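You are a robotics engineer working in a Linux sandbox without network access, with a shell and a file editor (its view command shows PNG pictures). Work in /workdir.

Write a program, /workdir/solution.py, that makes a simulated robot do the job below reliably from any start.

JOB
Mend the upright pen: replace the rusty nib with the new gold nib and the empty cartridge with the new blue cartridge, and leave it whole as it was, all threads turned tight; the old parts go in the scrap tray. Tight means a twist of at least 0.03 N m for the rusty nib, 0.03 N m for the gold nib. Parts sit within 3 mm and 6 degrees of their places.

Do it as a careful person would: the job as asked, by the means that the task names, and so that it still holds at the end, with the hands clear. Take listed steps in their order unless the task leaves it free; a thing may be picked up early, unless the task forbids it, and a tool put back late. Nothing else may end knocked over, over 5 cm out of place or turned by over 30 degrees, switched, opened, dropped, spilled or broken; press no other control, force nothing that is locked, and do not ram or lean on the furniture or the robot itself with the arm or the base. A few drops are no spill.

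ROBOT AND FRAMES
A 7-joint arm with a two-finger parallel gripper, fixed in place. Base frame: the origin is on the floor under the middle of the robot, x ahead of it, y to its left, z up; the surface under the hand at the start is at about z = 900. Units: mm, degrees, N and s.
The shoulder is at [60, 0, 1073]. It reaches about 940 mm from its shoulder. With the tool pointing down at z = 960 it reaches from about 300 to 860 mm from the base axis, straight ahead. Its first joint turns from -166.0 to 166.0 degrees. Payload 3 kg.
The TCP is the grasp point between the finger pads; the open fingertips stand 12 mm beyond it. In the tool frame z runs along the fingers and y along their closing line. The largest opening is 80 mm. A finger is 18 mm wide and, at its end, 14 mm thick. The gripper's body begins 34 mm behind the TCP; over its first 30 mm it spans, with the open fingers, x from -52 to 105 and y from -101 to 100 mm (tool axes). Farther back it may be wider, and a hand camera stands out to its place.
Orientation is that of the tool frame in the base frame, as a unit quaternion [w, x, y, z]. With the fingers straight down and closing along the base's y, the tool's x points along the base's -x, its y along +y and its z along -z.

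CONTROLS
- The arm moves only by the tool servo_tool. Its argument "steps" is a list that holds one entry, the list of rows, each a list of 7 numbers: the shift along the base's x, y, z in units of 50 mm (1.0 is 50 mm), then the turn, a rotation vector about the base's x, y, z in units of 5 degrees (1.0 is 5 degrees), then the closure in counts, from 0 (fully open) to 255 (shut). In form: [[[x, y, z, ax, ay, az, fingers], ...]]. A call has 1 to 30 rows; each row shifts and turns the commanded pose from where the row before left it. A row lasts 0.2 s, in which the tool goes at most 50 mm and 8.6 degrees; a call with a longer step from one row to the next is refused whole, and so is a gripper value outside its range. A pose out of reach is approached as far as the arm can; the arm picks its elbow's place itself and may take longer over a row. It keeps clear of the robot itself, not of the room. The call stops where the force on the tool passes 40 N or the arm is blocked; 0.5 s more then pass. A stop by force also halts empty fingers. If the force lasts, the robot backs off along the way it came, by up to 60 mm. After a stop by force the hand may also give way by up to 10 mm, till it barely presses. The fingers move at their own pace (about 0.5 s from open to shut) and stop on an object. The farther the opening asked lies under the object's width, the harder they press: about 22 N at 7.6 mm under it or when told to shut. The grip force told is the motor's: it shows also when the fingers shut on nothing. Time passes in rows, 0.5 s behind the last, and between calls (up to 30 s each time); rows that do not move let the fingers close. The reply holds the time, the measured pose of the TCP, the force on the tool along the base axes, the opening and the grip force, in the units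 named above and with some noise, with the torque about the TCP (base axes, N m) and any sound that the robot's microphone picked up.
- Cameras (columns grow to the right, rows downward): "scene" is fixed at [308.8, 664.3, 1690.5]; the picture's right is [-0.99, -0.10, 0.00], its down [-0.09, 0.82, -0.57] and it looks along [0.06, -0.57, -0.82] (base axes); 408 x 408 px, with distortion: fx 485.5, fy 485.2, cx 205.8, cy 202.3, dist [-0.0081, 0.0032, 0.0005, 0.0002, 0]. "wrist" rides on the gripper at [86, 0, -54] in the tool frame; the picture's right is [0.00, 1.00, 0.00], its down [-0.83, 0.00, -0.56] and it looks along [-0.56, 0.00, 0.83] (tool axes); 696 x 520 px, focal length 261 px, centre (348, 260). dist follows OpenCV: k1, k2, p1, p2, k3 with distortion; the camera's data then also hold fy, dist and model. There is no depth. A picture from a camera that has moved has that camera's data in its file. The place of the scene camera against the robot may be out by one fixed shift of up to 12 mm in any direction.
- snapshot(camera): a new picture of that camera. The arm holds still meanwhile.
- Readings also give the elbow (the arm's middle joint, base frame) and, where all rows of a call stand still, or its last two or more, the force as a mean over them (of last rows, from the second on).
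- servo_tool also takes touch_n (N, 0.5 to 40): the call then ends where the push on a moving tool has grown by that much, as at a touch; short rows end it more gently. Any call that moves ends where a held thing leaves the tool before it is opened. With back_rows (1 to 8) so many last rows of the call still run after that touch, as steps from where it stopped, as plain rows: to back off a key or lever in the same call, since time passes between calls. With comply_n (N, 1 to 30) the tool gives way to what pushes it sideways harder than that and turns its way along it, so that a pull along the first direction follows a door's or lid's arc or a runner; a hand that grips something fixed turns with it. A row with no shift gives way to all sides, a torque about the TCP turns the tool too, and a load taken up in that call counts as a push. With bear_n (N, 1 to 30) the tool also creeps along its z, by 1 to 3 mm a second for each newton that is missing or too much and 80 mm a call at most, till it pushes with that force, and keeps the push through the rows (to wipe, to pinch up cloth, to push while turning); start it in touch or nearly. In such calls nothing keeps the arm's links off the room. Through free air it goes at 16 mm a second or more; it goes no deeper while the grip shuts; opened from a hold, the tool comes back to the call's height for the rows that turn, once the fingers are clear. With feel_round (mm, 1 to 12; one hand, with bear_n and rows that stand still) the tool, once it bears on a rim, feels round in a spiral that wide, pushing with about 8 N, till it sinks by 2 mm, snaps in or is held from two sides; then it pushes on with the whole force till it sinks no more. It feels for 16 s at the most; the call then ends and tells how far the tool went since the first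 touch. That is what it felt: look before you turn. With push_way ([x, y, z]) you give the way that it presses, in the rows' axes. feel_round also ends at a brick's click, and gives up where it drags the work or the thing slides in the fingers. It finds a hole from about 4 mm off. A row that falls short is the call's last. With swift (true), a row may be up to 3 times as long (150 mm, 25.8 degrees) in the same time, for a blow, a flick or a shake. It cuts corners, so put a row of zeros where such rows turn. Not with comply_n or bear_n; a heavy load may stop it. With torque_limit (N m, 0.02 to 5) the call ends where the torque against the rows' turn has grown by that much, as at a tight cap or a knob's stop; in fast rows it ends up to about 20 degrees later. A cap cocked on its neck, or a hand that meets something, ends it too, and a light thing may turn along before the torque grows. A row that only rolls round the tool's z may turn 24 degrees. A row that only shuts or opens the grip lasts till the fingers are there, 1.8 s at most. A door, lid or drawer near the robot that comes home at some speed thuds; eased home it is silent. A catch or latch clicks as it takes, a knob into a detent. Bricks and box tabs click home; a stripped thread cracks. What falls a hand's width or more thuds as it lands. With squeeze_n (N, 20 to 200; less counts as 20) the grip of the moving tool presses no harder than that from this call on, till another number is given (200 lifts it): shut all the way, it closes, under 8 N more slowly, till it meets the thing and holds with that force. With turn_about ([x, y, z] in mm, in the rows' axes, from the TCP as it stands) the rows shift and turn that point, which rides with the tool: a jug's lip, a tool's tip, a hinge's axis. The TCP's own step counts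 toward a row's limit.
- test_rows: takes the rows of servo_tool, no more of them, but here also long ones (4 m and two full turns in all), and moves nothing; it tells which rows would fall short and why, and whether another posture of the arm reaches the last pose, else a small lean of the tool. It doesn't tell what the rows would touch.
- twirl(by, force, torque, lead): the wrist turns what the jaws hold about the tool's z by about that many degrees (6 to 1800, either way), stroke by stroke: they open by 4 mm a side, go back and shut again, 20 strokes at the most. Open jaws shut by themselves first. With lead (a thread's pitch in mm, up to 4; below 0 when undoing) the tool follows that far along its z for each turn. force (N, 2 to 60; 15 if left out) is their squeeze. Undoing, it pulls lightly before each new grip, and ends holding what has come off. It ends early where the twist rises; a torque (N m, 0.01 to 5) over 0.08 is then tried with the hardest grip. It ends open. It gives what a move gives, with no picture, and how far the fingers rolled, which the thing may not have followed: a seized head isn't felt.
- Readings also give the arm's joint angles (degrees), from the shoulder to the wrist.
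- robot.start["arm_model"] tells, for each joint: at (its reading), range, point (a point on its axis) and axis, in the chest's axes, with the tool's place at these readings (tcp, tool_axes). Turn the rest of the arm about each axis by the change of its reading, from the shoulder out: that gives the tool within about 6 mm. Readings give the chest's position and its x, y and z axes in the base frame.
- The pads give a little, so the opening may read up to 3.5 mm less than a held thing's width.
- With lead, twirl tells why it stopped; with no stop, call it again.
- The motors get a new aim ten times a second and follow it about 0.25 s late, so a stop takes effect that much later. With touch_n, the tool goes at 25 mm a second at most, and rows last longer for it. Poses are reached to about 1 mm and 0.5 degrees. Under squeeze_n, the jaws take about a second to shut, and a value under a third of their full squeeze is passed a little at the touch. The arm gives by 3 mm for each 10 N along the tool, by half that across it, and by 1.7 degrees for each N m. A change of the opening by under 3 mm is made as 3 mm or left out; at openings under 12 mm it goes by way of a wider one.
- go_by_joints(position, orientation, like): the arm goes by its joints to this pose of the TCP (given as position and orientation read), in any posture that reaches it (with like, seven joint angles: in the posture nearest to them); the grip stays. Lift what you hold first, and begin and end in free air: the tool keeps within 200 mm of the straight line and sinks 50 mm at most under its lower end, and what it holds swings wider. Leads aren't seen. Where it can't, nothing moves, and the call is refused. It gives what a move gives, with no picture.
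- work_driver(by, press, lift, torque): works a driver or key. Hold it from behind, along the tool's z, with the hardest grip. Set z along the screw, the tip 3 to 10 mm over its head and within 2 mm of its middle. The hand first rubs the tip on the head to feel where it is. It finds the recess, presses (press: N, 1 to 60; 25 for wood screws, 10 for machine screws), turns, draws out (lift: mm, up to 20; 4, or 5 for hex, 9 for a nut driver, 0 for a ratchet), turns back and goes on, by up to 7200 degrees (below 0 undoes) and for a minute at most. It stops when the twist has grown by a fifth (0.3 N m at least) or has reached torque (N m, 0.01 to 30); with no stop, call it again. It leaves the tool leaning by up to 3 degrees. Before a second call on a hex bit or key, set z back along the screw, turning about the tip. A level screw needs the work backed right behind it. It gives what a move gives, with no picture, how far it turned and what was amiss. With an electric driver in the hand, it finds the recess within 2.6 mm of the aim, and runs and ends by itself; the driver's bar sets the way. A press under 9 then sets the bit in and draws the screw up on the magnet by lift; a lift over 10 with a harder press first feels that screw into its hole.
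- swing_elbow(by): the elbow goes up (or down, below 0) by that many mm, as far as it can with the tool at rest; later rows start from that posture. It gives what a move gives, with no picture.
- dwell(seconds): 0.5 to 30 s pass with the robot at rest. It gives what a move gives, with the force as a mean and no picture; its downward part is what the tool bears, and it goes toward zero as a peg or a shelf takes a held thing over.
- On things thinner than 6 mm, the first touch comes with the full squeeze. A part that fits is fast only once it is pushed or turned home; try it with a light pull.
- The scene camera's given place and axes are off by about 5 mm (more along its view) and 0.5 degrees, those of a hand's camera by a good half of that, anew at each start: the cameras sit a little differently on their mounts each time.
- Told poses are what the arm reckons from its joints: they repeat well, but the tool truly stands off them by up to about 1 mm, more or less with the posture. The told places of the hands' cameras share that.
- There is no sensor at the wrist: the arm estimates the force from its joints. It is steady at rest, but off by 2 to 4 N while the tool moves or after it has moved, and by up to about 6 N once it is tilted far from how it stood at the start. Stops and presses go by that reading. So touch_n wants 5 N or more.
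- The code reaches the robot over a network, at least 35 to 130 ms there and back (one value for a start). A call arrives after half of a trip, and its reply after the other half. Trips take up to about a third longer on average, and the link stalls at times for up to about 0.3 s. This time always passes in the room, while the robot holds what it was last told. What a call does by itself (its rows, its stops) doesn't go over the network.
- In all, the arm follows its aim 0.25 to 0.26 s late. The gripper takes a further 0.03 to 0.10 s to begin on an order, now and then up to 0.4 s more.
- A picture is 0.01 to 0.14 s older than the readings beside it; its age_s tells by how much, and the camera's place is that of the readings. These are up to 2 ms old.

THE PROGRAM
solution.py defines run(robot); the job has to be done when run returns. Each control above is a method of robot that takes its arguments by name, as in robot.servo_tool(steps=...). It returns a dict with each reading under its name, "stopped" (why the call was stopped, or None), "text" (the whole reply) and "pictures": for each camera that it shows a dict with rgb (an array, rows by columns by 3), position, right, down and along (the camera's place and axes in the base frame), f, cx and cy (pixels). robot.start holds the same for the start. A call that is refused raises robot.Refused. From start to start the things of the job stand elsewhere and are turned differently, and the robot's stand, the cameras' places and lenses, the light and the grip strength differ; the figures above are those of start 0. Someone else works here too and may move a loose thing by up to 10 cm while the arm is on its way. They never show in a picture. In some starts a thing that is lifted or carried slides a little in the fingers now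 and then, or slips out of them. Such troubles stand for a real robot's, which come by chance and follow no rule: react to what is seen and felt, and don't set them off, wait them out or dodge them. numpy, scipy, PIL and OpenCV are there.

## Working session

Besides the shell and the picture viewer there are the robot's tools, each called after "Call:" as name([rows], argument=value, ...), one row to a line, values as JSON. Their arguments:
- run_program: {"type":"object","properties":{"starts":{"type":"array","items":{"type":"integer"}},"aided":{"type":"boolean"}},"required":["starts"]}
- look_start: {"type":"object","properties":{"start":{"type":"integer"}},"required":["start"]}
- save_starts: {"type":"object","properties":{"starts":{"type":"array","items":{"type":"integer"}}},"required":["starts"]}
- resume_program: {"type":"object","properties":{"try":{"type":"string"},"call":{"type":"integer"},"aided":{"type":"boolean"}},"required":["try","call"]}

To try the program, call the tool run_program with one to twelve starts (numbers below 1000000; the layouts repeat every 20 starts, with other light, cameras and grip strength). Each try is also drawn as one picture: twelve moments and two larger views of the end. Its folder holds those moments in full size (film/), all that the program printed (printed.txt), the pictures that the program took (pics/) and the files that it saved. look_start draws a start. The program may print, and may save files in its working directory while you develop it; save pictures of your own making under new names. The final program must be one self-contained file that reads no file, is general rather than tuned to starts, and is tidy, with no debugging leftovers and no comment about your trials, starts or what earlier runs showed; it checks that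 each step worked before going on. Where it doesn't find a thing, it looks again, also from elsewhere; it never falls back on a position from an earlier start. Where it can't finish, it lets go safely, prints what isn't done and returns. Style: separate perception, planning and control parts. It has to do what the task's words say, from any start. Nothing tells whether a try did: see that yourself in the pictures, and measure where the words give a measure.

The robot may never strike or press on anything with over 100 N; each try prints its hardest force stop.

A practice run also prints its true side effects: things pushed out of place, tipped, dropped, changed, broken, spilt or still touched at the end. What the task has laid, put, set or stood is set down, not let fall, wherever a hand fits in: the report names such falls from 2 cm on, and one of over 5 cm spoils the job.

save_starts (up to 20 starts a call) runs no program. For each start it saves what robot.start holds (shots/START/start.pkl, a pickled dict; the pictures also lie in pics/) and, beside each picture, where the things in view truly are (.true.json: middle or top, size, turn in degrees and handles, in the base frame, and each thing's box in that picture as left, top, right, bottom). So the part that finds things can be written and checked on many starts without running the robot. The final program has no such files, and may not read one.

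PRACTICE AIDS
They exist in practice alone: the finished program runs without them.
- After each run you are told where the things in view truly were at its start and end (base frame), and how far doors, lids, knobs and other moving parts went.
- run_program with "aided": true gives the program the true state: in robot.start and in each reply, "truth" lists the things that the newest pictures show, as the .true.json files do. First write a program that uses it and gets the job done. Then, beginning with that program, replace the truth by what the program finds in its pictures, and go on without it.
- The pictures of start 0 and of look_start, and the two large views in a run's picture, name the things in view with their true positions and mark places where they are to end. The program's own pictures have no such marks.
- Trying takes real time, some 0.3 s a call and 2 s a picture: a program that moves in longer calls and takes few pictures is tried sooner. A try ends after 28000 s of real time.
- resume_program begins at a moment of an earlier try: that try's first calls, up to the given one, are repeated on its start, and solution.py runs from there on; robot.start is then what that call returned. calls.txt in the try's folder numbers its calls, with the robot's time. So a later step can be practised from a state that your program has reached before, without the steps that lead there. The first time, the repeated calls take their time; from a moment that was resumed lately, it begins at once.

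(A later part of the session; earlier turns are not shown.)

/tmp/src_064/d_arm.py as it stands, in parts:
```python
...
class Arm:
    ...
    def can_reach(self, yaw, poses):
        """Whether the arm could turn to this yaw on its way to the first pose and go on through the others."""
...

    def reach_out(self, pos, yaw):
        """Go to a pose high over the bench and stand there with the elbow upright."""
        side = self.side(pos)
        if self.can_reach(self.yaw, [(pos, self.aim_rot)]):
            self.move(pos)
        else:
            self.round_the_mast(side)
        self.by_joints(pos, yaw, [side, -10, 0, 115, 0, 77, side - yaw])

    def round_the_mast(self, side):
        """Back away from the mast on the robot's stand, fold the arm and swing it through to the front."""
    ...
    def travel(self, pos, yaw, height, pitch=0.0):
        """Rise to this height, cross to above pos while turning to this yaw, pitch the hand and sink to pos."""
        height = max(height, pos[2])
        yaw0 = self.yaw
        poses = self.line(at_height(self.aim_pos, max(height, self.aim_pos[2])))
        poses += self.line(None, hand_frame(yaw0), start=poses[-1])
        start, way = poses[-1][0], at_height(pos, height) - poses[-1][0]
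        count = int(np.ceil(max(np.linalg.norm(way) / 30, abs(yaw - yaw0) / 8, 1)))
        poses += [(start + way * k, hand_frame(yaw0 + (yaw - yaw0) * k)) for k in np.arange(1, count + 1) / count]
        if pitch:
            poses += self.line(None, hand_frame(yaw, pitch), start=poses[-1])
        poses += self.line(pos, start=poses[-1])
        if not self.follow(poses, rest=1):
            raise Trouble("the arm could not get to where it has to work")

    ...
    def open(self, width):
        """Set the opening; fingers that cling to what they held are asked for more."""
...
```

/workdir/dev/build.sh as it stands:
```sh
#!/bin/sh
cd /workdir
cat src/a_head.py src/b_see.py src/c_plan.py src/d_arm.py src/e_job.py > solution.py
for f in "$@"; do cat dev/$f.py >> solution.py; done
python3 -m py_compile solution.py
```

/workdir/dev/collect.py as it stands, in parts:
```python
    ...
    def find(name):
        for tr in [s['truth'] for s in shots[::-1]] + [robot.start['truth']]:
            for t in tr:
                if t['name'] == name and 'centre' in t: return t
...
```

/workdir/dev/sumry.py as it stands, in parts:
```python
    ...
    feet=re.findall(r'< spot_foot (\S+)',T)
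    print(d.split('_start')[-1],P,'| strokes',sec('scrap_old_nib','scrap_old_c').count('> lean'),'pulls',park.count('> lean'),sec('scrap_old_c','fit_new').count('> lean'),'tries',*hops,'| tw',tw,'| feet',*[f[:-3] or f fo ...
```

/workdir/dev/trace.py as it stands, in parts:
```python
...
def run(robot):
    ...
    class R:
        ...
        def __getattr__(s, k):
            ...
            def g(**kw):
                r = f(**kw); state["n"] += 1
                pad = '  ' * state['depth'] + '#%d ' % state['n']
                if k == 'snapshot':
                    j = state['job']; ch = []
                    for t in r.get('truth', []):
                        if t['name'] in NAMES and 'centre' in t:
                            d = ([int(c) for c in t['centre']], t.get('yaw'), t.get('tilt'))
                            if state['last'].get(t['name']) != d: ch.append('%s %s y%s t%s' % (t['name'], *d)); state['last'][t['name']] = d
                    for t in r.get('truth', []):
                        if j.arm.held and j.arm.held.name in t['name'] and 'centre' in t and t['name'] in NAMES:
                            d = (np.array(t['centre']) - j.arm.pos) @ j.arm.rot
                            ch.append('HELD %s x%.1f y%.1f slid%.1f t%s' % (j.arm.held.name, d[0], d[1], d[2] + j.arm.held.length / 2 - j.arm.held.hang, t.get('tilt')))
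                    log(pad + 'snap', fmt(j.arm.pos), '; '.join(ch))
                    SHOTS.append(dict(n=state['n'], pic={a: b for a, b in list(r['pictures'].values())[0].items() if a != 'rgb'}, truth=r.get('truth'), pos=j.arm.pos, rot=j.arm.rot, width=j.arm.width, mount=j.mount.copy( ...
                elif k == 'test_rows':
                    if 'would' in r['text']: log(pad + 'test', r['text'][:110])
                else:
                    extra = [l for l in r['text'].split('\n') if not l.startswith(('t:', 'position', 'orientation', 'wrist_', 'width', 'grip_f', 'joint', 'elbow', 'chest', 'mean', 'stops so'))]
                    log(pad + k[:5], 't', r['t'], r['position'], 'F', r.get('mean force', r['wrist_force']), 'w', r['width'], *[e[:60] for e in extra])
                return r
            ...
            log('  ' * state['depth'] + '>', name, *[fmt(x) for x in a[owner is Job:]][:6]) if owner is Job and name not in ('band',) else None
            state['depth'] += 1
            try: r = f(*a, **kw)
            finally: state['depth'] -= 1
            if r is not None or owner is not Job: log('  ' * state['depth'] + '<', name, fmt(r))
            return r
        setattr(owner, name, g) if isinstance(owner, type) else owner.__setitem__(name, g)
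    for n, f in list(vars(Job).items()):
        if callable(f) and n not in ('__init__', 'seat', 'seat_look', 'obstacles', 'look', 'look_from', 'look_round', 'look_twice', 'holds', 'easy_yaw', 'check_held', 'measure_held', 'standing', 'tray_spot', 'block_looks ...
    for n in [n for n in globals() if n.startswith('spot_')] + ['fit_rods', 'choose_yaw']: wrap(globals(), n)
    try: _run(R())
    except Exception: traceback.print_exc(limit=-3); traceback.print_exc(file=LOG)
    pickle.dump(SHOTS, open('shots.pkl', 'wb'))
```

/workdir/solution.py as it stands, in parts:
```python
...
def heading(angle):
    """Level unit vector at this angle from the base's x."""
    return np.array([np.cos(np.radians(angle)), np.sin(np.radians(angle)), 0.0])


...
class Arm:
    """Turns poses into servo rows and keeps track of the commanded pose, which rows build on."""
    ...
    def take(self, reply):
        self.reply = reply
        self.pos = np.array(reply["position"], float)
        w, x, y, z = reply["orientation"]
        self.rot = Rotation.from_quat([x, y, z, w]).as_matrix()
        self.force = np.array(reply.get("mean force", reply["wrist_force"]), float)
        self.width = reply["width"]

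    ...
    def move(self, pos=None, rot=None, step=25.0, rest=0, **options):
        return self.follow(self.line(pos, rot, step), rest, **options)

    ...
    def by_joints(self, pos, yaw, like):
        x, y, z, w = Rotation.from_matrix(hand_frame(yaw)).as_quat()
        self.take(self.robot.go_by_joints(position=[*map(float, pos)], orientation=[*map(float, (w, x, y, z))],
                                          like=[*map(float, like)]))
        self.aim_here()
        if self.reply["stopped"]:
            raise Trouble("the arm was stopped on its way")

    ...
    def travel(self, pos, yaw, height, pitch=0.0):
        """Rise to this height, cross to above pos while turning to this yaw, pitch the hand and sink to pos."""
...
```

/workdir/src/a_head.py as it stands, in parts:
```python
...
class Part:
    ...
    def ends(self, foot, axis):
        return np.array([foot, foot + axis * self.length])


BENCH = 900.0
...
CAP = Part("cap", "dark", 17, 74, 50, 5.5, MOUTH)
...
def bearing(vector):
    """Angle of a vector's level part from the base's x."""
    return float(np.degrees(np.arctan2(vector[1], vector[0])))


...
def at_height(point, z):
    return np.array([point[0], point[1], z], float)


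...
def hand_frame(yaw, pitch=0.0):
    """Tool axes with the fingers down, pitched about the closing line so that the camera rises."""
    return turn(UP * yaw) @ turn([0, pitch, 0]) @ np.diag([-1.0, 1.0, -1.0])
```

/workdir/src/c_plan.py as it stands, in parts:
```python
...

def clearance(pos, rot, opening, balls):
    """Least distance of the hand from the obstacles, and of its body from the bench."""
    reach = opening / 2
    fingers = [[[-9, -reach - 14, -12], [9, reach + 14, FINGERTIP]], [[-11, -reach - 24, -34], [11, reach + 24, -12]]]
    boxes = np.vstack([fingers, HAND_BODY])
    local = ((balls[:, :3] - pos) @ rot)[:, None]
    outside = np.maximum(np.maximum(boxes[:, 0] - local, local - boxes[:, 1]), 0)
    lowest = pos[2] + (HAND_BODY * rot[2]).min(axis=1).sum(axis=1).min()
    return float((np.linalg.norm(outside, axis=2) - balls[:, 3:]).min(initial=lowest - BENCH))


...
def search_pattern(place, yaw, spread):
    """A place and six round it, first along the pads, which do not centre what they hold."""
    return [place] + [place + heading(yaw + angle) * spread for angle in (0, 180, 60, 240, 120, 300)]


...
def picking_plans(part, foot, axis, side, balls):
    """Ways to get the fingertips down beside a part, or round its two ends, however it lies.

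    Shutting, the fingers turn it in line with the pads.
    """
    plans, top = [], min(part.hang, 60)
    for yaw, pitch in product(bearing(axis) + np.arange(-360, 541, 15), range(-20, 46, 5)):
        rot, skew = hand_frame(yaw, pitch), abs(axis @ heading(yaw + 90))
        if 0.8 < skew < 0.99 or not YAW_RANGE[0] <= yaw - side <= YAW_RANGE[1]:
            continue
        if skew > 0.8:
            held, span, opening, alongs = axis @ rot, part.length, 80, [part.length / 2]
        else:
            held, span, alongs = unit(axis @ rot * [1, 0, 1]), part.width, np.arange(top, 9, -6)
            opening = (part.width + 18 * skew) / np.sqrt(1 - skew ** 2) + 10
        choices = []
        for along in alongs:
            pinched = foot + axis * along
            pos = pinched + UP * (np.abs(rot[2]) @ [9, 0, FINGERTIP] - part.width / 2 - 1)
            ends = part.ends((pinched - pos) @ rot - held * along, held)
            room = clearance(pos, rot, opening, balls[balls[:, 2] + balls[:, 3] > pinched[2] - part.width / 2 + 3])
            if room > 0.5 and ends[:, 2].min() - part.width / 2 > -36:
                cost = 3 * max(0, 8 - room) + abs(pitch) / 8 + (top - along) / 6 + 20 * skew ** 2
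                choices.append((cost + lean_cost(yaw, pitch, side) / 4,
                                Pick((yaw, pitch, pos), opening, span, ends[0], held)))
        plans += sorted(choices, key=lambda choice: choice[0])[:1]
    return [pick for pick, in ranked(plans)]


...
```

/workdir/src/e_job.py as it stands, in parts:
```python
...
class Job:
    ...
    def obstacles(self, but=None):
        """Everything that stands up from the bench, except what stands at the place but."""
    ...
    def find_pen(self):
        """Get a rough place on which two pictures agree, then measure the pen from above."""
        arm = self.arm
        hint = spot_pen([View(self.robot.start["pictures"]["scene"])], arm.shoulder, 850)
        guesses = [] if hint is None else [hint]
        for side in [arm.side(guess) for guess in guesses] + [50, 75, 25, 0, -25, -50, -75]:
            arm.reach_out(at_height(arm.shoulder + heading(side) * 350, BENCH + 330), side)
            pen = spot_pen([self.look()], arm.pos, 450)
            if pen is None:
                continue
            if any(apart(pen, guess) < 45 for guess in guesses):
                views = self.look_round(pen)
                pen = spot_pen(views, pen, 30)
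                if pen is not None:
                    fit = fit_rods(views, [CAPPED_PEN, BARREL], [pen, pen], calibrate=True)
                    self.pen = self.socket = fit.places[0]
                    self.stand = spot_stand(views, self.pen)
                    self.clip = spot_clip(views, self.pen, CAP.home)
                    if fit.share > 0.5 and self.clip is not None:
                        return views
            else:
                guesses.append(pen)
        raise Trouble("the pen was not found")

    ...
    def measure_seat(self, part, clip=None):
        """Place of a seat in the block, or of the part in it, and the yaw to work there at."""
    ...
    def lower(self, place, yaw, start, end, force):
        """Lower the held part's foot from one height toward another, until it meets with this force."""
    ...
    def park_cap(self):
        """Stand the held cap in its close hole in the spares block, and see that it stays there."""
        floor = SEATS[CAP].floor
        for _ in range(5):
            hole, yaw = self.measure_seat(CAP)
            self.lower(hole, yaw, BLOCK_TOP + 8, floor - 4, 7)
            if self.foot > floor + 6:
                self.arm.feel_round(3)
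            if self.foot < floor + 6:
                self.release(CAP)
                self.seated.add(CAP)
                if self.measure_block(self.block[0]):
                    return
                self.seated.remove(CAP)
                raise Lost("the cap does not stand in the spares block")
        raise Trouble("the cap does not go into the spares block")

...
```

Call:
resume_program(try="065_start2010", call=211, aided=true)

```text
start 2010: the program crashed; ended at 392 s after 7 calls; force stops 0; side effects: none; picture: runs/067_start2010/film.png
truly, at the start (base frame, mm): blue cartridge middle [337.0, 473.0, 941.0], turned -119.0 degrees; gold nib middle [359.0, 513.0, 957.0], turned -119.0 degrees; pen cap middle [419.0, 310.0, 1017.0], turned -90.0 degrees; scrap tray top [420.0, 160.0, 904.0], turned -90.0 degrees; pen barrel middle [420.0, 310.0, 943.0], turned -90.0 degrees; scrap tray middle [420.0, 160.0, 909.0], turned -90.0 degrees; blank jotter middle [600.0, 395.0, 903.0], turned -94.0 degrees; spares block middle [337.0, 473.0, 915.0], turned -119.0 degrees; hot foil press ram middle [805.0, 180.0, 1086.0], slid to -0.0 (shut 0.0, open 36.0); hot foil press lever middle [793.0, 73.0, 1222.0], turned to -0.0 degrees (shut 0.0, open 65.0); blank jotter middle [600.0, 15.0, 903.0], turned -91.0 degrees; blank jotter middle [600.0, 500.0, 903.0], turned -87.0 degrees; hot foil press die middle [805.0, 180.0, 969.0], slid to -0.0 (shut 0.0, open 18.0); maker bench drawer one middle [447.0, 285.0, 750.0], slid to 0.0 (shut 0.0, open 331.0)
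truly, at the end (base frame, mm): blue cartridge middle [337.0, 473.0, 941.0], turned -119.0 degrees; gold nib middle [359.0, 513.0, 957.0], turned -119.0 degrees; pen cap middle [315.0, 433.0, 955.0], turned -56.0 degrees; rusty nib middle [402.0, 174.0, 910.0], turned 48.0 degrees; empty cartridge middle [422.0, 136.0, 908.0], turned 39.0 degrees; scrap tray top [420.0, 160.0, 904.0], turned -90.0 degrees; spares block middle [337.0, 473.0, 915.0], turned -119.0 degrees; pen barrel middle [420.0, 310.0, 943.0], turned 71.0 degrees; blank jotter middle [600.0, 500.0, 903.0], turned -87.0 degrees; blank jotter middle [600.0, 395.0, 903.0], turned -94.0 degrees; scrap tray middle [420.0, 160.0, 909.0], turned -90.0 degrees; maker bench drawer one middle [447.0, 285.0, 750.0], slid to 0.0 (shut 0.0, open 331.0)
truly, parts that move: hot foil press ram slides from 0 (shut) to 36 (open) mm: -0 at the start, -0 to -0 on the way, -0 at the end; hot foil press lever turns from 0 (shut) to 65 (open) degrees: -0 at the start, -0 to -0 on the way, -0 at the end; hot foil press die slides from 0 (shut) to 18 (open) mm: -0 at the start, -0 to -0 on the way, -0 at the end; maker bench drawer one slides from 0 (shut) to 331 (open) mm: 0 at the start, 0 to 0 on the way, 0 at the end
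start 374.6 [337.0, 473.4, 999.0] [-51.1, -96.5, 69.9, 116.6, 86.5, 111.0, -17.1] [-79.1, 295.8, 1064.9] aside 269 None
up 375.8 [337.3, 473.4, 1066.0] [-51.3, -85.3, 67.4, 111.8, 76.4, 109.1, -16.1] [-76.1, 291.1, 1129.9] aside 265 None
t: 376.7
position: [337.3, 473.4, 1065.4]
orientation: [-0.001, -0.256, 0.967, -0.002]
wrist_force: [-1.3, 0.6, -1.3]
wrist_torque: [-0.16, -0.14, -0.23]
width: 21.4
grip_force: 0.2
joint angles: [-51.3, -85.4, 67.4, 111.9, 76.4, 109.1, -16.2]
elbow: [-76.0, 291.9, 1129.9]
out of reach, approached as far as the arm can: row 1
chest position: [-0.1, 0.0, 1073.0]
chest axes: [[1.0, 0.0, 0.0], [0.0, 1.0, 0.0], [0.0, 0.0, 1.0]]
swung 376.7 [337.3, 473.4, 1065.4] [-51.3, -85.4, 67.4, 111.9, 76.4, 109.1, -16.2] [-76.0, 291.9, 1129.9] aside 265 None
t: 377.7
position: [337.3, 473.4, 1065.5]
orientation: [-0.001, -0.256, 0.967, -0.002]
wrist_force: [-1.3, 0.3, -1.1]
wrist_torque: [-0.14, -0.14, -0.22]
width: 21.4
grip_force: 0.1
joint angles: [-51.3, -85.4, 67.4, 111.8, 76.4, 109.1, -16.2]
elbow: [-76.0, 291.9, 1129.9]
out of reach, approached as far as the arm can: row 1
chest position: [-0.1, 0.0, 1073.0]
chest axes: [[1.0, 0.0, 0.0], [0.0, 1.0, 0.0], [0.0, 0.0, 1.0]]
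swung 377.7 [337.3, 473.4, 1065.5] [-51.3, -85.4, 67.4, 111.8, 76.4, 109.1, -16.2] [-76.0, 291.9, 1129.9] aside 265 None
yaw -90 380.7 [336.8, 473.4, 1065.5] [-51.3, -86.1, 67.1, 112.2, 77.0, 109.3, 43.7] [-76.9, 291.9, 1127.1] aside 265 None
yaw 0 384.5 [336.9, 473.3, 1065.1] [-50.9, -84.9, 67.7, 112.3, 76.5, 108.5, -46.2] [-78.1, 290.1, 1132.2] aside 266 None
yaw 90 388.4 [336.8, 473.7, 1065.2] [-50.5, -83.8, 68.3, 112.2, 75.5, 107.6, -136.0] [-78.1, 289.1, 1138.0] aside 265 None
Traceback (most recent call last):
  File "solution.py", line 1533, in run
    arm.travel(np.array([336.7, 473.0, 1065.0]), yaw, 1065); show('yaw %.0f' % (yaw - side))
    ~~~~~~~~~~^^^^^^^^^^^^^^^^^^^^^^^^^^^^^^^^^^^^^^^^^^^^^
  File "solution.py", line 802, in travel
    raise Trouble("the arm could not get to where it has to work")
<run_path>.Trouble: the arm could not get to where it has to work
```

```bash
cd /workdir; sh dev/build.sh; cat >> solution.py <<'E'

def run(robot):
    arm = Arm(robot)
    arm.closure = 187
    def show(tag):
        r = arm.reply
        print(tag, r['t'], r['position'], r['joint angles'], r['elbow'], 'aside %.0f' % ((np.array(r['elbow']) - arm.shoulder) @ heading(arm.side(arm.pos) + 90)), r['stopped'], 'reach' in r['text'])
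    show('start')
    arm.move(np.array([336.7, 473.0, 1065.0])); show('up')
    for by in (20, 50, 100, 100, 50, 20):
        arm.take(robot.swing_elbow(by=by)); show('swung %d' % by)
    side = arm.side(arm.pos)
    arm.by_joints(np.array([336.7, 473.0, 1125.0]), side, [side, -10, 0, 115, 0, 77, 0]); show('joints')
    try:
      for yaw in (side - 90, side + 180, side - 108, side + 198, side - 108, side):
        arm.travel(np.array([336.7, 473.0, 1065.0]), yaw, 1065); show('yaw %.0f' % (yaw - side))
      for k, yaw in enumerate((100, -80, 100, 200)):
        arm.travel(np.array([420, 160.0, 1065.0]), yaw, 1065); show('tray %d' % yaw)
        arm.travel(np.array([420, 160.0, 1065.0]), yaw, 1065, 45); show('pitch')
        arm.move(np.array([420, 160.0, 1030.0])); show('low')
        arm.travel(np.array([420, 160.0, 1065.0]), yaw, 1065); show('unpitch')
        arm.travel(np.array([336.7, 473.0, 1065.0]), side, 1065); show('back')
    except Trouble as t: print(t); show('end')
E
```

```text
(no output)
```

Call:
resume_program(try="065_start2010", call=211, aided=true)

```text
start 2010: the program ran to its end; ended at 493 s after 38 calls; force stops 0; side effects: none; picture: runs/068_start2010/film.png
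truly, at the start (base frame, mm): blue cartridge middle [337.0, 473.0, 941.0], turned -119.0 degrees; gold nib middle [359.0, 513.0, 957.0], turned -119.0 degrees; pen cap middle [419.0, 310.0, 1017.0], turned -90.0 degrees; scrap tray top [420.0, 160.0, 904.0], turned -90.0 degrees; pen barrel middle [420.0, 310.0, 943.0], turned -90.0 degrees; scrap tray middle [420.0, 160.0, 909.0], turned -90.0 degrees; blank jotter middle [600.0, 395.0, 903.0], turned -94.0 degrees; spares block middle [337.0, 473.0, 915.0], turned -119.0 degrees; hot foil press ram middle [805.0, 180.0, 1086.0], slid to -0.0 (shut 0.0, open 36.0); hot foil press lever middle [793.0, 73.0, 1222.0], turned to -0.0 degrees (shut 0.0, open 65.0); blank jotter middle [600.0, 15.0, 903.0], turned -91.0 degrees; blank jotter middle [600.0, 500.0, 903.0], turned -87.0 degrees; hot foil press die middle [805.0, 180.0, 969.0], slid to -0.0 (shut 0.0, open 18.0); maker bench drawer one middle [447.0, 285.0, 750.0], slid to 0.0 (shut 0.0, open 331.0)
truly, at the end (base frame, mm): blue cartridge middle [337.0, 473.0, 941.0], turned -119.0 degrees; gold nib middle [359.0, 513.0, 957.0], turned -119.0 degrees; pen cap middle [315.0, 433.0, 955.0], turned -56.0 degrees; rusty nib middle [402.0, 174.0, 910.0], turned 48.0 degrees; empty cartridge middle [422.0, 136.0, 908.0], turned 39.0 degrees; spares block middle [337.0, 473.0, 915.0], turned -119.0 degrees; pen barrel middle [420.0, 310.0, 943.0], turned 71.0 degrees; blank jotter middle [600.0, 500.0, 903.0], turned -87.0 degrees; blank jotter middle [600.0, 395.0, 903.0], turned -94.0 degrees; scrap tray middle [420.0, 160.0, 909.0], turned -90.0 degrees; maker bench drawer one middle [447.0, 285.0, 750.0], slid to 0.0 (shut 0.0, open 331.0)
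truly, parts that move: hot foil press ram slides from 0 (shut) to 36 (open) mm: -0 at the start, -0 to -0 on the way, -0 at the end; hot foil press lever turns from 0 (shut) to 65 (open) degrees: -0 at the start, -0 to -0 on the way, -0 at the end; hot foil press die slides from 0 (shut) to 18 (open) mm: -0 at the start, -0 to -0 on the way, -0 at the end; maker bench drawer one slides from 0 (shut) to 331 (open) mm: 0 at the start, 0 to 0 on the way, 0 at the end; hot foil press table slides from 0 (shut) to 130 (open) mm: 0 at the start, 0 to 0 on the way, 0 at the end
04.1, 73.0, 1387.7] aside -1 None False
tray 100 435.6 [420.4, 159.1, 1065.2] [32.2, -26.9, -7.8, 146.6, -4.3, 60.2, -72.4] [6.9, -47.0, 1392.1] aside -22 None False
pitch 438.4 [420.4, 159.2, 1065.6] [28.7, -13.2, 12.2, 136.7, -35.2, 83.7, -46.8] [56.8, 18.1, 1398.9] aside 18 None False
low 439.4 [420.6, 159.4, 1030.2] [28.4, -10.2, 12.3, 138.9, -36.3, 79.8, -43.6] [72.2, 27.1, 1397.8] aside 20 None False
unpitch 442.2 [420.7, 159.7, 1065.4] [31.0, -26.9, -6.6, 146.7, -3.9, 59.8, -72.7] [5.1, -43.9, 1391.8] aside -18 None False
back 445.8 [336.7, 473.1, 1065.1] [39.5, 0.6, 20.3, 118.8, -0.4, 60.9, 0.6] [104.1, 72.9, 1388.1] aside -1 None False
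tray -80 450.8 [419.4, 159.9, 1064.8] [12.6, -27.2, 10.7, 146.7, 5.5, 60.3, 99.9] [-14.0, -1.0, 1391.0] aside 29 None False
pitch 453.7 [420.1, 159.3, 1065.2] [21.1, -25.4, -14.1, 150.3, 44.5, 64.2, 64.9] [8.0, -42.1, 1392.9] aside -18 None False
low 454.7 [419.2, 160.2, 1029.6] [21.9, -21.9, -14.4, 152.4, 47.3, 60.6, 60.1] [27.0, -35.1, 1396.1] aside -19 None False
unpitch 457.5 [419.7, 160.0, 1065.1] [13.1, -27.2, 10.2, 146.7, 5.6, 60.1, 99.8] [-14.0, -2.0, 1390.9] aside 28 None False
back 462.5 [336.6, 472.8, 1065.2] [40.5, 0.5, 19.3, 118.9, -0.4, 60.8, 0.7] [103.0, 73.2, 1388.0] aside -0 None False
tray 100 466.1 [419.7, 159.4, 1065.5] [32.4, -27.1, -8.1, 146.7, -4.2, 60.1, -72.5] [6.2, -47.9, 1391.8] aside -22 None False
pitch 469.0 [420.1, 160.1, 1066.0] [29.0, -13.4, 12.1, 136.9, -35.5, 83.5, -46.9] [56.0, 18.1, 1398.9] aside 18 None False
low 470.0 [420.3, 159.3, 1030.2] [28.6, -10.5, 12.1, 139.2, -36.6, 79.4, -43.6] [71.1, 26.0, 1398.0] aside 19 None False
unpitch 472.8 [420.7, 159.3, 1065.2] [31.2, -26.8, -6.9, 146.6, -3.9, 60.1, -72.9] [5.8, -44.0, 1392.0] aside -18 None False
back 476.4 [336.4, 473.6, 1064.6] [39.7, 0.6, 20.2, 118.8, -0.5, 60.8, 0.7] [104.1, 73.1, 1387.9] aside -1 None False
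tray 200 481.4 [419.4, 159.7, 1064.7] [42.1, -28.1, -17.1, 146.7, -8.9, 60.4, -168.5] [17.0, -71.0, 1389.2] aside -47 None False
pitch 484.3 [419.4, 159.5, 1064.6] [22.5, -39.5, -9.3, 173.5, -43.1, 1.2, -144.4] [-63.1, -65.1, 1369.0] aside -10 None False
low 485.3 [419.8, 159.4, 1030.3] [8.2, -32.0, 3.3, 174.8, -45.2, -10.9, -140.5] [-37.1, -9.1, 1385.0] aside 31 None False
unpitch 488.1 [420.5, 159.1, 1065.2] [55.2, -30.6, -29.2, 146.2, -16.3, 62.1, -163.1] [36.7, -103.9, 1382.0] aside -86 None False
back 493.1 [337.7, 472.3, 1065.2] [52.8, 0.4, 6.7, 118.9, 0.0, 60.7, -0.3] [103.0, 73.1, 1388.0] aside -0 None False
```

```bash
cd /workdir; head -16 runs/068_start2010/printed.txt; sed -n '/^> take_cap_off/,/^> fit_new/p' runs/065_start2010/trace.txt | grep -n 'reach\|go_by\|lay_in_tray\|test\|sink' | cut -c1-200 | head -20; sed -n '/> lay_in_tray/,/> seen_in_tray/p' runs/065_start2010/trace.txt | cut -c1-160; sed -n 1,12p runs/065_start2010/trace.txt | cut -c1-160
```

```text
start 374.6 [337.0, 473.4, 999.0] [-51.1, -96.5, 69.9, 116.6, 86.5, 111.0, -17.1] [-79.1, 295.8, 1064.9] aside 269 None False
up 375.8 [337.3, 473.4, 1066.0] [-51.3, -85.3, 67.4, 111.8, 76.4, 109.1, -16.1] [-76.1, 291.1, 1129.9] aside 265 None False
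swung 20 376.7 [337.3, 473.4, 1065.4] [-51.3, -85.4, 67.4, 111.9, 76.4, 109.1, -16.2] [-76.0, 291.9, 1129.9] aside 265 None False
swung 50 377.7 [337.3, 473.4, 1065.5] [-51.3, -85.4, 67.4, 111.8, 76.4, 109.1, -16.2] [-76.0, 291.9, 1129.9] aside 265 None True
swung 100 378.6 [337.3, 473.4, 1065.5] [-51.3, -85.4, 67.4, 111.9, 76.4, 109.1, -16.2] [-76.0, 291.9, 1129.9] aside 265 None True
swung 100 379.5 [337.3, 473.4, 1065.5] [-51.3, -85.4, 67.4, 111.9, 76.4, 109.1, -16.2] [-76.0, 291.9, 1129.9] aside 265 None True
swung 50 380.4 [337.3, 473.4, 1065.5] [-51.3, -85.4, 67.4, 111.9, 76.4, 109.1, -16.2] [-76.0, 291.9, 1129.9] aside 265 None True
swung 20 381.3 [337.3, 473.4, 1065.5] [-51.3, -85.4, 67.4, 111.9, 76.4, 109.1, -16.2] [-76.0, 291.9, 1129.9] aside 265 None False
joints 385.9 [336.6, 472.9, 1125.1] [52.5, -2.0, 7.1, 112.8, 0.4, 69.1, -0.4] [95.0, 62.0, 1392.1] aside 1 None False
yaw -90 389.8 [336.5, 472.8, 1065.5] [50.4, 0.6, 9.2, 118.7, 0.0, 61.1, 90.1] [104.1, 74.0, 1387.9] aside -1 None False
yaw 180 398.6 [336.6, 473.1, 1065.3] [45.7, 0.5, 13.9, 118.9, 0.2, 60.7, -179.7] [103.9, 73.0, 1387.8] aside -1 None False
yaw -108 408.0 [336.6, 473.1, 1065.3] [43.4, 0.6, 16.4, 118.7, -0.2, 61.0, 108.3] [104.0, 74.0, 1388.0] aside -1 None False
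yaw 198 417.9 [336.2, 473.2, 1065.4] [39.7, 0.5, 20.1, 118.9, -0.1, 60.7, -197.9] [103.2, 72.9, 1388.0] aside -1 None False
yaw -108 427.8 [336.5, 473.0, 1065.3] [38.5, 0.6, 21.2, 118.6, -0.1, 61.1, 108.2] [104.1, 73.0, 1387.7] aside -1 None False
yaw 0 432.0 [336.7, 473.0, 1065.4] [37.4, 0.7, 22.4, 118.6, -0.4, 61.1, 0.6] [104.1, 73.0, 1387.7] aside -1 None False
tray 100 435.6 [420.4, 159.1, 1065.2] [32.2, -26.9, -7.8, 146.6, -4.3, 60.2, -72.4] [6.9, -47.0, 1392.1] aside -22 None False
217:        > lay_in_tray
288:        > lay_in_tray
        > lay_in_tray
          > measure_tray
            #149 servo t 267.9 [419.6, 156.8, 1064.0] F [-0.08, -0.24, -0.6] w 11.9
            #150 snap [419.6, 156.8, 1064.0] rusty nib [420, 157, 1064] y-174.0 t0; empty cartridge [420, 310, 962] y71.0 t1; pen barrel [420, 310, 943] y69.0 t
            > find_tray [V] [419.6, 156.6, 0.0]
              < spot_tray [[416.6, 156.6, 0.0],90]
          #152 servo t 275.1 [411.6, 179.8, 1064.1] F [-0.8, -0.4, -0.1] w 11.9
          #153 servo t 278.1 [409.6, 182.5, 1064.3] F [0.12, 0.13, 0.07] w 11.9
          #154 servo t 280.4 [410.0, 182.6, 952.8] F [1.1, 0.3, 0.9] w 11.9
          #155 servo t 283.4 [410.1, 182.8, 932.8] F [1.05, 0.15, 0.89] w 11.9
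          > release rusty nib
            #156 servo t 284.6 [410.1, 182.8, 932.8] F [1.02, 0.15, 0.99] w 25.7
          #157 servo t 288.2 [409.8, 183.0, 1064.7] F [-0.66, 0.44, 0.55] w 25.7
        > seen_in_tray rusty nib
        > lay_in_tray
          > measure_tray
            #188 servo t 331.7 [422.0, 157.1, 1083.1] F [0.26, 0.33, -0.55] w 6.3
            #189 snap [422.0, 157.1, 1083.1] empty cartridge [422, 157, 1052] y71.0 t1; HELD empty cartridge x-0.2 y-0.0 slid-1.4 t1
            > find_tray [V] [422.6, 156.6, 0.0]
              < spot_tray [[422.6, 156.6, 0.0],90]
          #191 servo t 335.2 [430.0, 126.8, 1083.3] F [0.38, 0.11, 0.09] w 6.3
          #192 servo t 337.4 [430.6, 126.2, 976.2] F [1.2, 0.1, 1.2] w 6.3
          #193 servo t 340.5 [439.1, 115.0, 933.7] F [1.5, 1.0, 3.6] w 6.3
          > release empty cartridge
            #194 servo t 341.7 [439.1, 115.1, 933.7] F [1.14, 1.06, 2.0] w 21.4
          #195 servo t 345.3 [438.8, 115.0, 1064.7] F [0.14, 0.93, -0.97] w 21.4
        > seen_in_tray empty cartridge
> survey
  > find_pen
    < spot_pen [425.9, 310.0, 0.0]
    #2 servo t 2.1 [327.1, 226.0, 1229.6] F [1.1, 0.0, -0.7] w 79.9
    #3 go_by t 3.8 [327.0, 225.6, 1230.4] F [-0.8, -0.4, 0.7] w 79.9
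    #4 snap [327.0, 225.6, 1230.4] blue cartridge [337, 473, 941] y-119.0 t0; gold nib [359, 513, 957] y-119.0 t0; pen cap [419, 310, 1017] y-90.0 t0; pen barre
    < spot_pen [417.0, 303.6, 0.0]
    #5 servo t 7.8 [416.8, 304.4, 1082.2] F [0.34, 0.32, 0.05] w 79.9
    #6 snap [416.8, 304.4, 1082.2] 
    #7 servo t 11.8 [416.4, 304.2, 1082.2] F [-0.09, 0.0, -0.86] w 79.9
    #8 snap [416.4, 304.2, 1082.2] 
    #9 servo t 15.8 [416.5, 304.6, 1082.4] F [-0.84, -1.04, -1.58] w 79.9
```

```bash
cd /workdir; cp -r src /tmp/src_065; python3 - <<'E'
def sub(f, a, b):
    s = open('src/' + f).read(); assert s.count(a) == 1, (f, a, s.count(a)); open('src/' + f, 'w').write(s.replace(a, b))

sub('d_arm.py', '''    def reach_out(self, pos, yaw):
        """Go to a pose high over the bench and stand there with the elbow upright."""
        side = self.side(pos)
        if self.can_reach(self.yaw, [(pos, self.aim_rot)]):
            self.move(pos)
        else:
            self.round_the_mast(side)
        self.by_joints(pos, yaw, [side, -10, 0, 115, 0, 77, side - yaw])
''', '''    def reach_out(self, side):
        """Go high over the front of the bench in this direction and stand there with the elbow upright."""
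        pos = at_height(self.shoulder + heading(side) * 350, BENCH + 330)
        if self.can_reach(self.yaw, [(pos, self.aim_rot)]):
            self.move(pos)
        else:
            self.round_the_mast(side)
        self.by_joints(pos, side, [side, -10, 0, 115, 0, 77, 0])

    def raise_elbow(self, height):
        """An elbow that has swung far out to the side stays there and costs reach, so stand it up again."""
        side = self.side(self.pos)
        if abs((self.reply["elbow"] - self.shoulder) @ heading(side + 90)) > 140:
            self.move(at_height(self.aim_pos, max(height, self.aim_pos[2])))
            self.move(at_height(self.aim_pos, BENCH + 260), hand_frame(self.yaw))
            self.reach_out(side)
''')
sub('d_arm.py', '''        height = max(height, pos[2])
        yaw0 = self.yaw
''', '''        height = max(height, pos[2])
        self.raise_elbow(height)
        yaw0 = self.yaw
''')
sub('e_job.py', "arm.reach_out(at_height(arm.shoulder + heading(side) * 350, BENCH + 330), side)", "arm.reach_out(side)")
sub('e_job.py', '''        for _ in range(5):
            hole, yaw = self.measure_seat(CAP)
            self.lower(hole, yaw, BLOCK_TOP + 8, floor - 4, 7)
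''', '''        for attempt in range(7):
            hole, yaw = self.measure_seat(CAP)
            self.lower(search_pattern(hole, yaw, 2)[attempt], yaw, BLOCK_TOP + 8, floor - 4, 7)
''')
sub('c_plan.py', '''            room = clearance(pos, rot, opening, balls[balls[:, 2] + balls[:, 3] > pinched[2] - part.width / 2 + 3])
            if room > 0.5 and ends[:, 2].min() - part.width / 2 > -36:
''', '''            level = balls[balls[:, 2] + balls[:, 3] > pinched[2] - part.width / 2 + 3]
            room = clearance(pos, rot, opening, level)
            if room < 0.5 or ends[:, 2].min() - part.width / 2 < -36:
                continue
            if not 0.2 < skew < 0.8 or gap(pos + np.linspace(*ends, 12) @ rot.T, level) > part.width / 2:
''')
sub('c_plan.py', '''def clearance(pos, rot, opening, balls):''', '''def gap(points, balls):
    """Least distance of points from the obstacles."""
    return (np.linalg.norm(points[:, None] - balls[:, :3], axis=2) - balls[:, 3]).min(initial=np.inf)


def clearance(pos, rot, opening, balls):''')
sub('c_plan.py', "Shutting, the fingers turn it in line with the pads.", "Shutting, the fingers swing it in line with the pads, for which it needs room too.")

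s = open('dev/trace.py').read()
s = s.replace("""'w', r['width'], *[e[:60] for e in extra])""", """'w', r['width'], *ELB(r), *[e[:60] for e in extra])""")
s = s.replace("def run(robot):", """def ELB(r):
    p = np.array(r['position']) - [60, 0, 0]; a = (np.array(r['elbow']) - [60, 0, 0]) @ heading(bearing(p) + 90)
    return ['ELBOW %.0f' % a, [int(j) for j in r['joint angles']]] if abs(a) > 60 else []
def run(robot):""", 1)
s = s.replace("'rise', 'spot_loose')", "'rise', 'spot_loose', 'best_puts', 'stays_in_front', 'roomy_places', 'in_tray')")
open('dev/trace.py', 'w').write(s)
s = open('dev/sumry.py').read()
s = s.replace("'t',re.findall", "'elbow',max([0]+[abs(int(a)) for a in re.findall(r'ELBOW (\\S+)',T[T.find('> take_cap_off'):])]),'resets',T[T.find('> take_cap_off'):].count('go_by'),'t',re.findall")
open('dev/sumry.py', 'w').write(s)
E
sh dev/build.sh; cat dev/t10.py | head -50; awk 'length>120{print FILENAME": "FNR": "length}' src/*.py
```

```text
import sys; sys.path.insert(0,'/workdir/dev')
from t7 import *
from multiprocessing import Pool
from shots import pic
from PIL import Image,ImageDraw
C=cases()
def go(i):
    c=C[i]; part=[p for p in SHAPES if p.name==c['part'].name][0]; j=job(c,part)
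    V=[S.View(pic(s),s['mount'].copy(),(s['pos'],s['rot'])) for s in c['near']]
    F=j.spot_loose(V,part,np.array(c['t']['centre'],float),50)
    f,a=resting(V,part,*F)
    intray=inside_by(part.ends(f,a),*j.tray,TRAY_HALF)>-3
    r=test(j,part,f,a)
    im=Image.new('RGB',(400,400),'white'); d=ImageDraw.Draw(im); o=f
    P=lambda p:(200+(p[0]-o[0])*1.5,200-(p[1]-o[1])*1.5)
    for b in j.obstacles():
        x,y=P(b); q=b[3]*1.5; d.ellipse((x-q,y-q,x+q,y+q),fill='gray')
    d.line([P(e) for e in part.ends(f,a)],fill='red',width=int(part.width*1.5)); x,y=P(f); d.ellipse((x-6,y-6,x+6,y+6),fill='orange')
    d.text((3,3),c['start']+part.name+' '+r+str(f.round())+str(a.round(2)),fill='black')
    return c['start'],part.name[:5],int(np.degrees(np.arccos(a[2]))),'T' if intray else '',r,im
R=sorted(Pool(2).map(go,range(len(C))),key=lambda r:r[1])
for r in R: print(*r[:-1],end=' | ')
B=[r[-1] for r in R if 'no' in r[4]]
W=Image.new('RGB',(1600,400*((len(B)+3)//4)))
for k,im in enumerate(B): W.paste(im,(k%4*400,k//4*400))
W.save('/tmp/f.png')
src/c_plan.py: 94: 123
```

```bash
cd /workdir; sed -i 's|    """Yaw, pitch and place of the hand; its opening before and in the hold; the part.s foot and axis in the tool frame."""|    """The hand'"'"'s yaw, pitch and place; its opening before and in the hold; the part'"'"'s foot and axis in tool axes."""|' src/c_plan.py; awk 'length>120{print FILENAME": "FNR": "length}' src/*.py; sh dev/build.sh; timeout 560 python3 dev/t10.py; sh dev/build.sh trace
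```

```text
2000 blue  90  ok -15>75 | 2003 blue  90  ok -10>80 | 2005 blue  90  ok -5>85 | 2007 blue  35  ok 0>-35 | 2008 blue  0  std | 2009 blue  90  ok -5>85 | 2012 blue  90  ok -5>85 | 2015 blue  90  ok 0>90 | 2000 cap 0  std | 2003 cap 90  nopick | 2005 cap 90  ok -15>75 | 2007 cap 90  second -10>-10 | 2008 cap 90  second 0>0 | 2009 cap 90  ok -15>75 | 2012 cap 0  std | 2015 cap 0  std | 2000 empty 107  ok 0>17 | 2003 empty 90 T ok 0>0 | 2005 empty 90  ok 0>0 | 2007 empty 107  ok 0>17 | 2008 empty 79  ok 0>10 | 2009 empty 77  ok 0>-12 | 2012 empty 90 T ok 0>0 | 2015 empty 105  ok 0>15 | 2000 gold  0  std | 2003 gold  0  std | 2005 gold  90  ok -5>85 | 2007 gold  68  ok 0>60 | 2008 gold  0  std | 2009 gold  0  std | 2012 gold  90  second 25>25 | 2015 gold  90  ends -5>-5 | 2000 rusty 90 T ok 0>0 | 2003 rusty 90  ok 0>0 | 2005 rusty 90 T ok 0>0 | 2007 rusty 90 T nopick | 2008 rusty 0  std | 2009 rusty 0  std | 2012 rusty 90 T nopick | 2015 rusty 0  std | 
```

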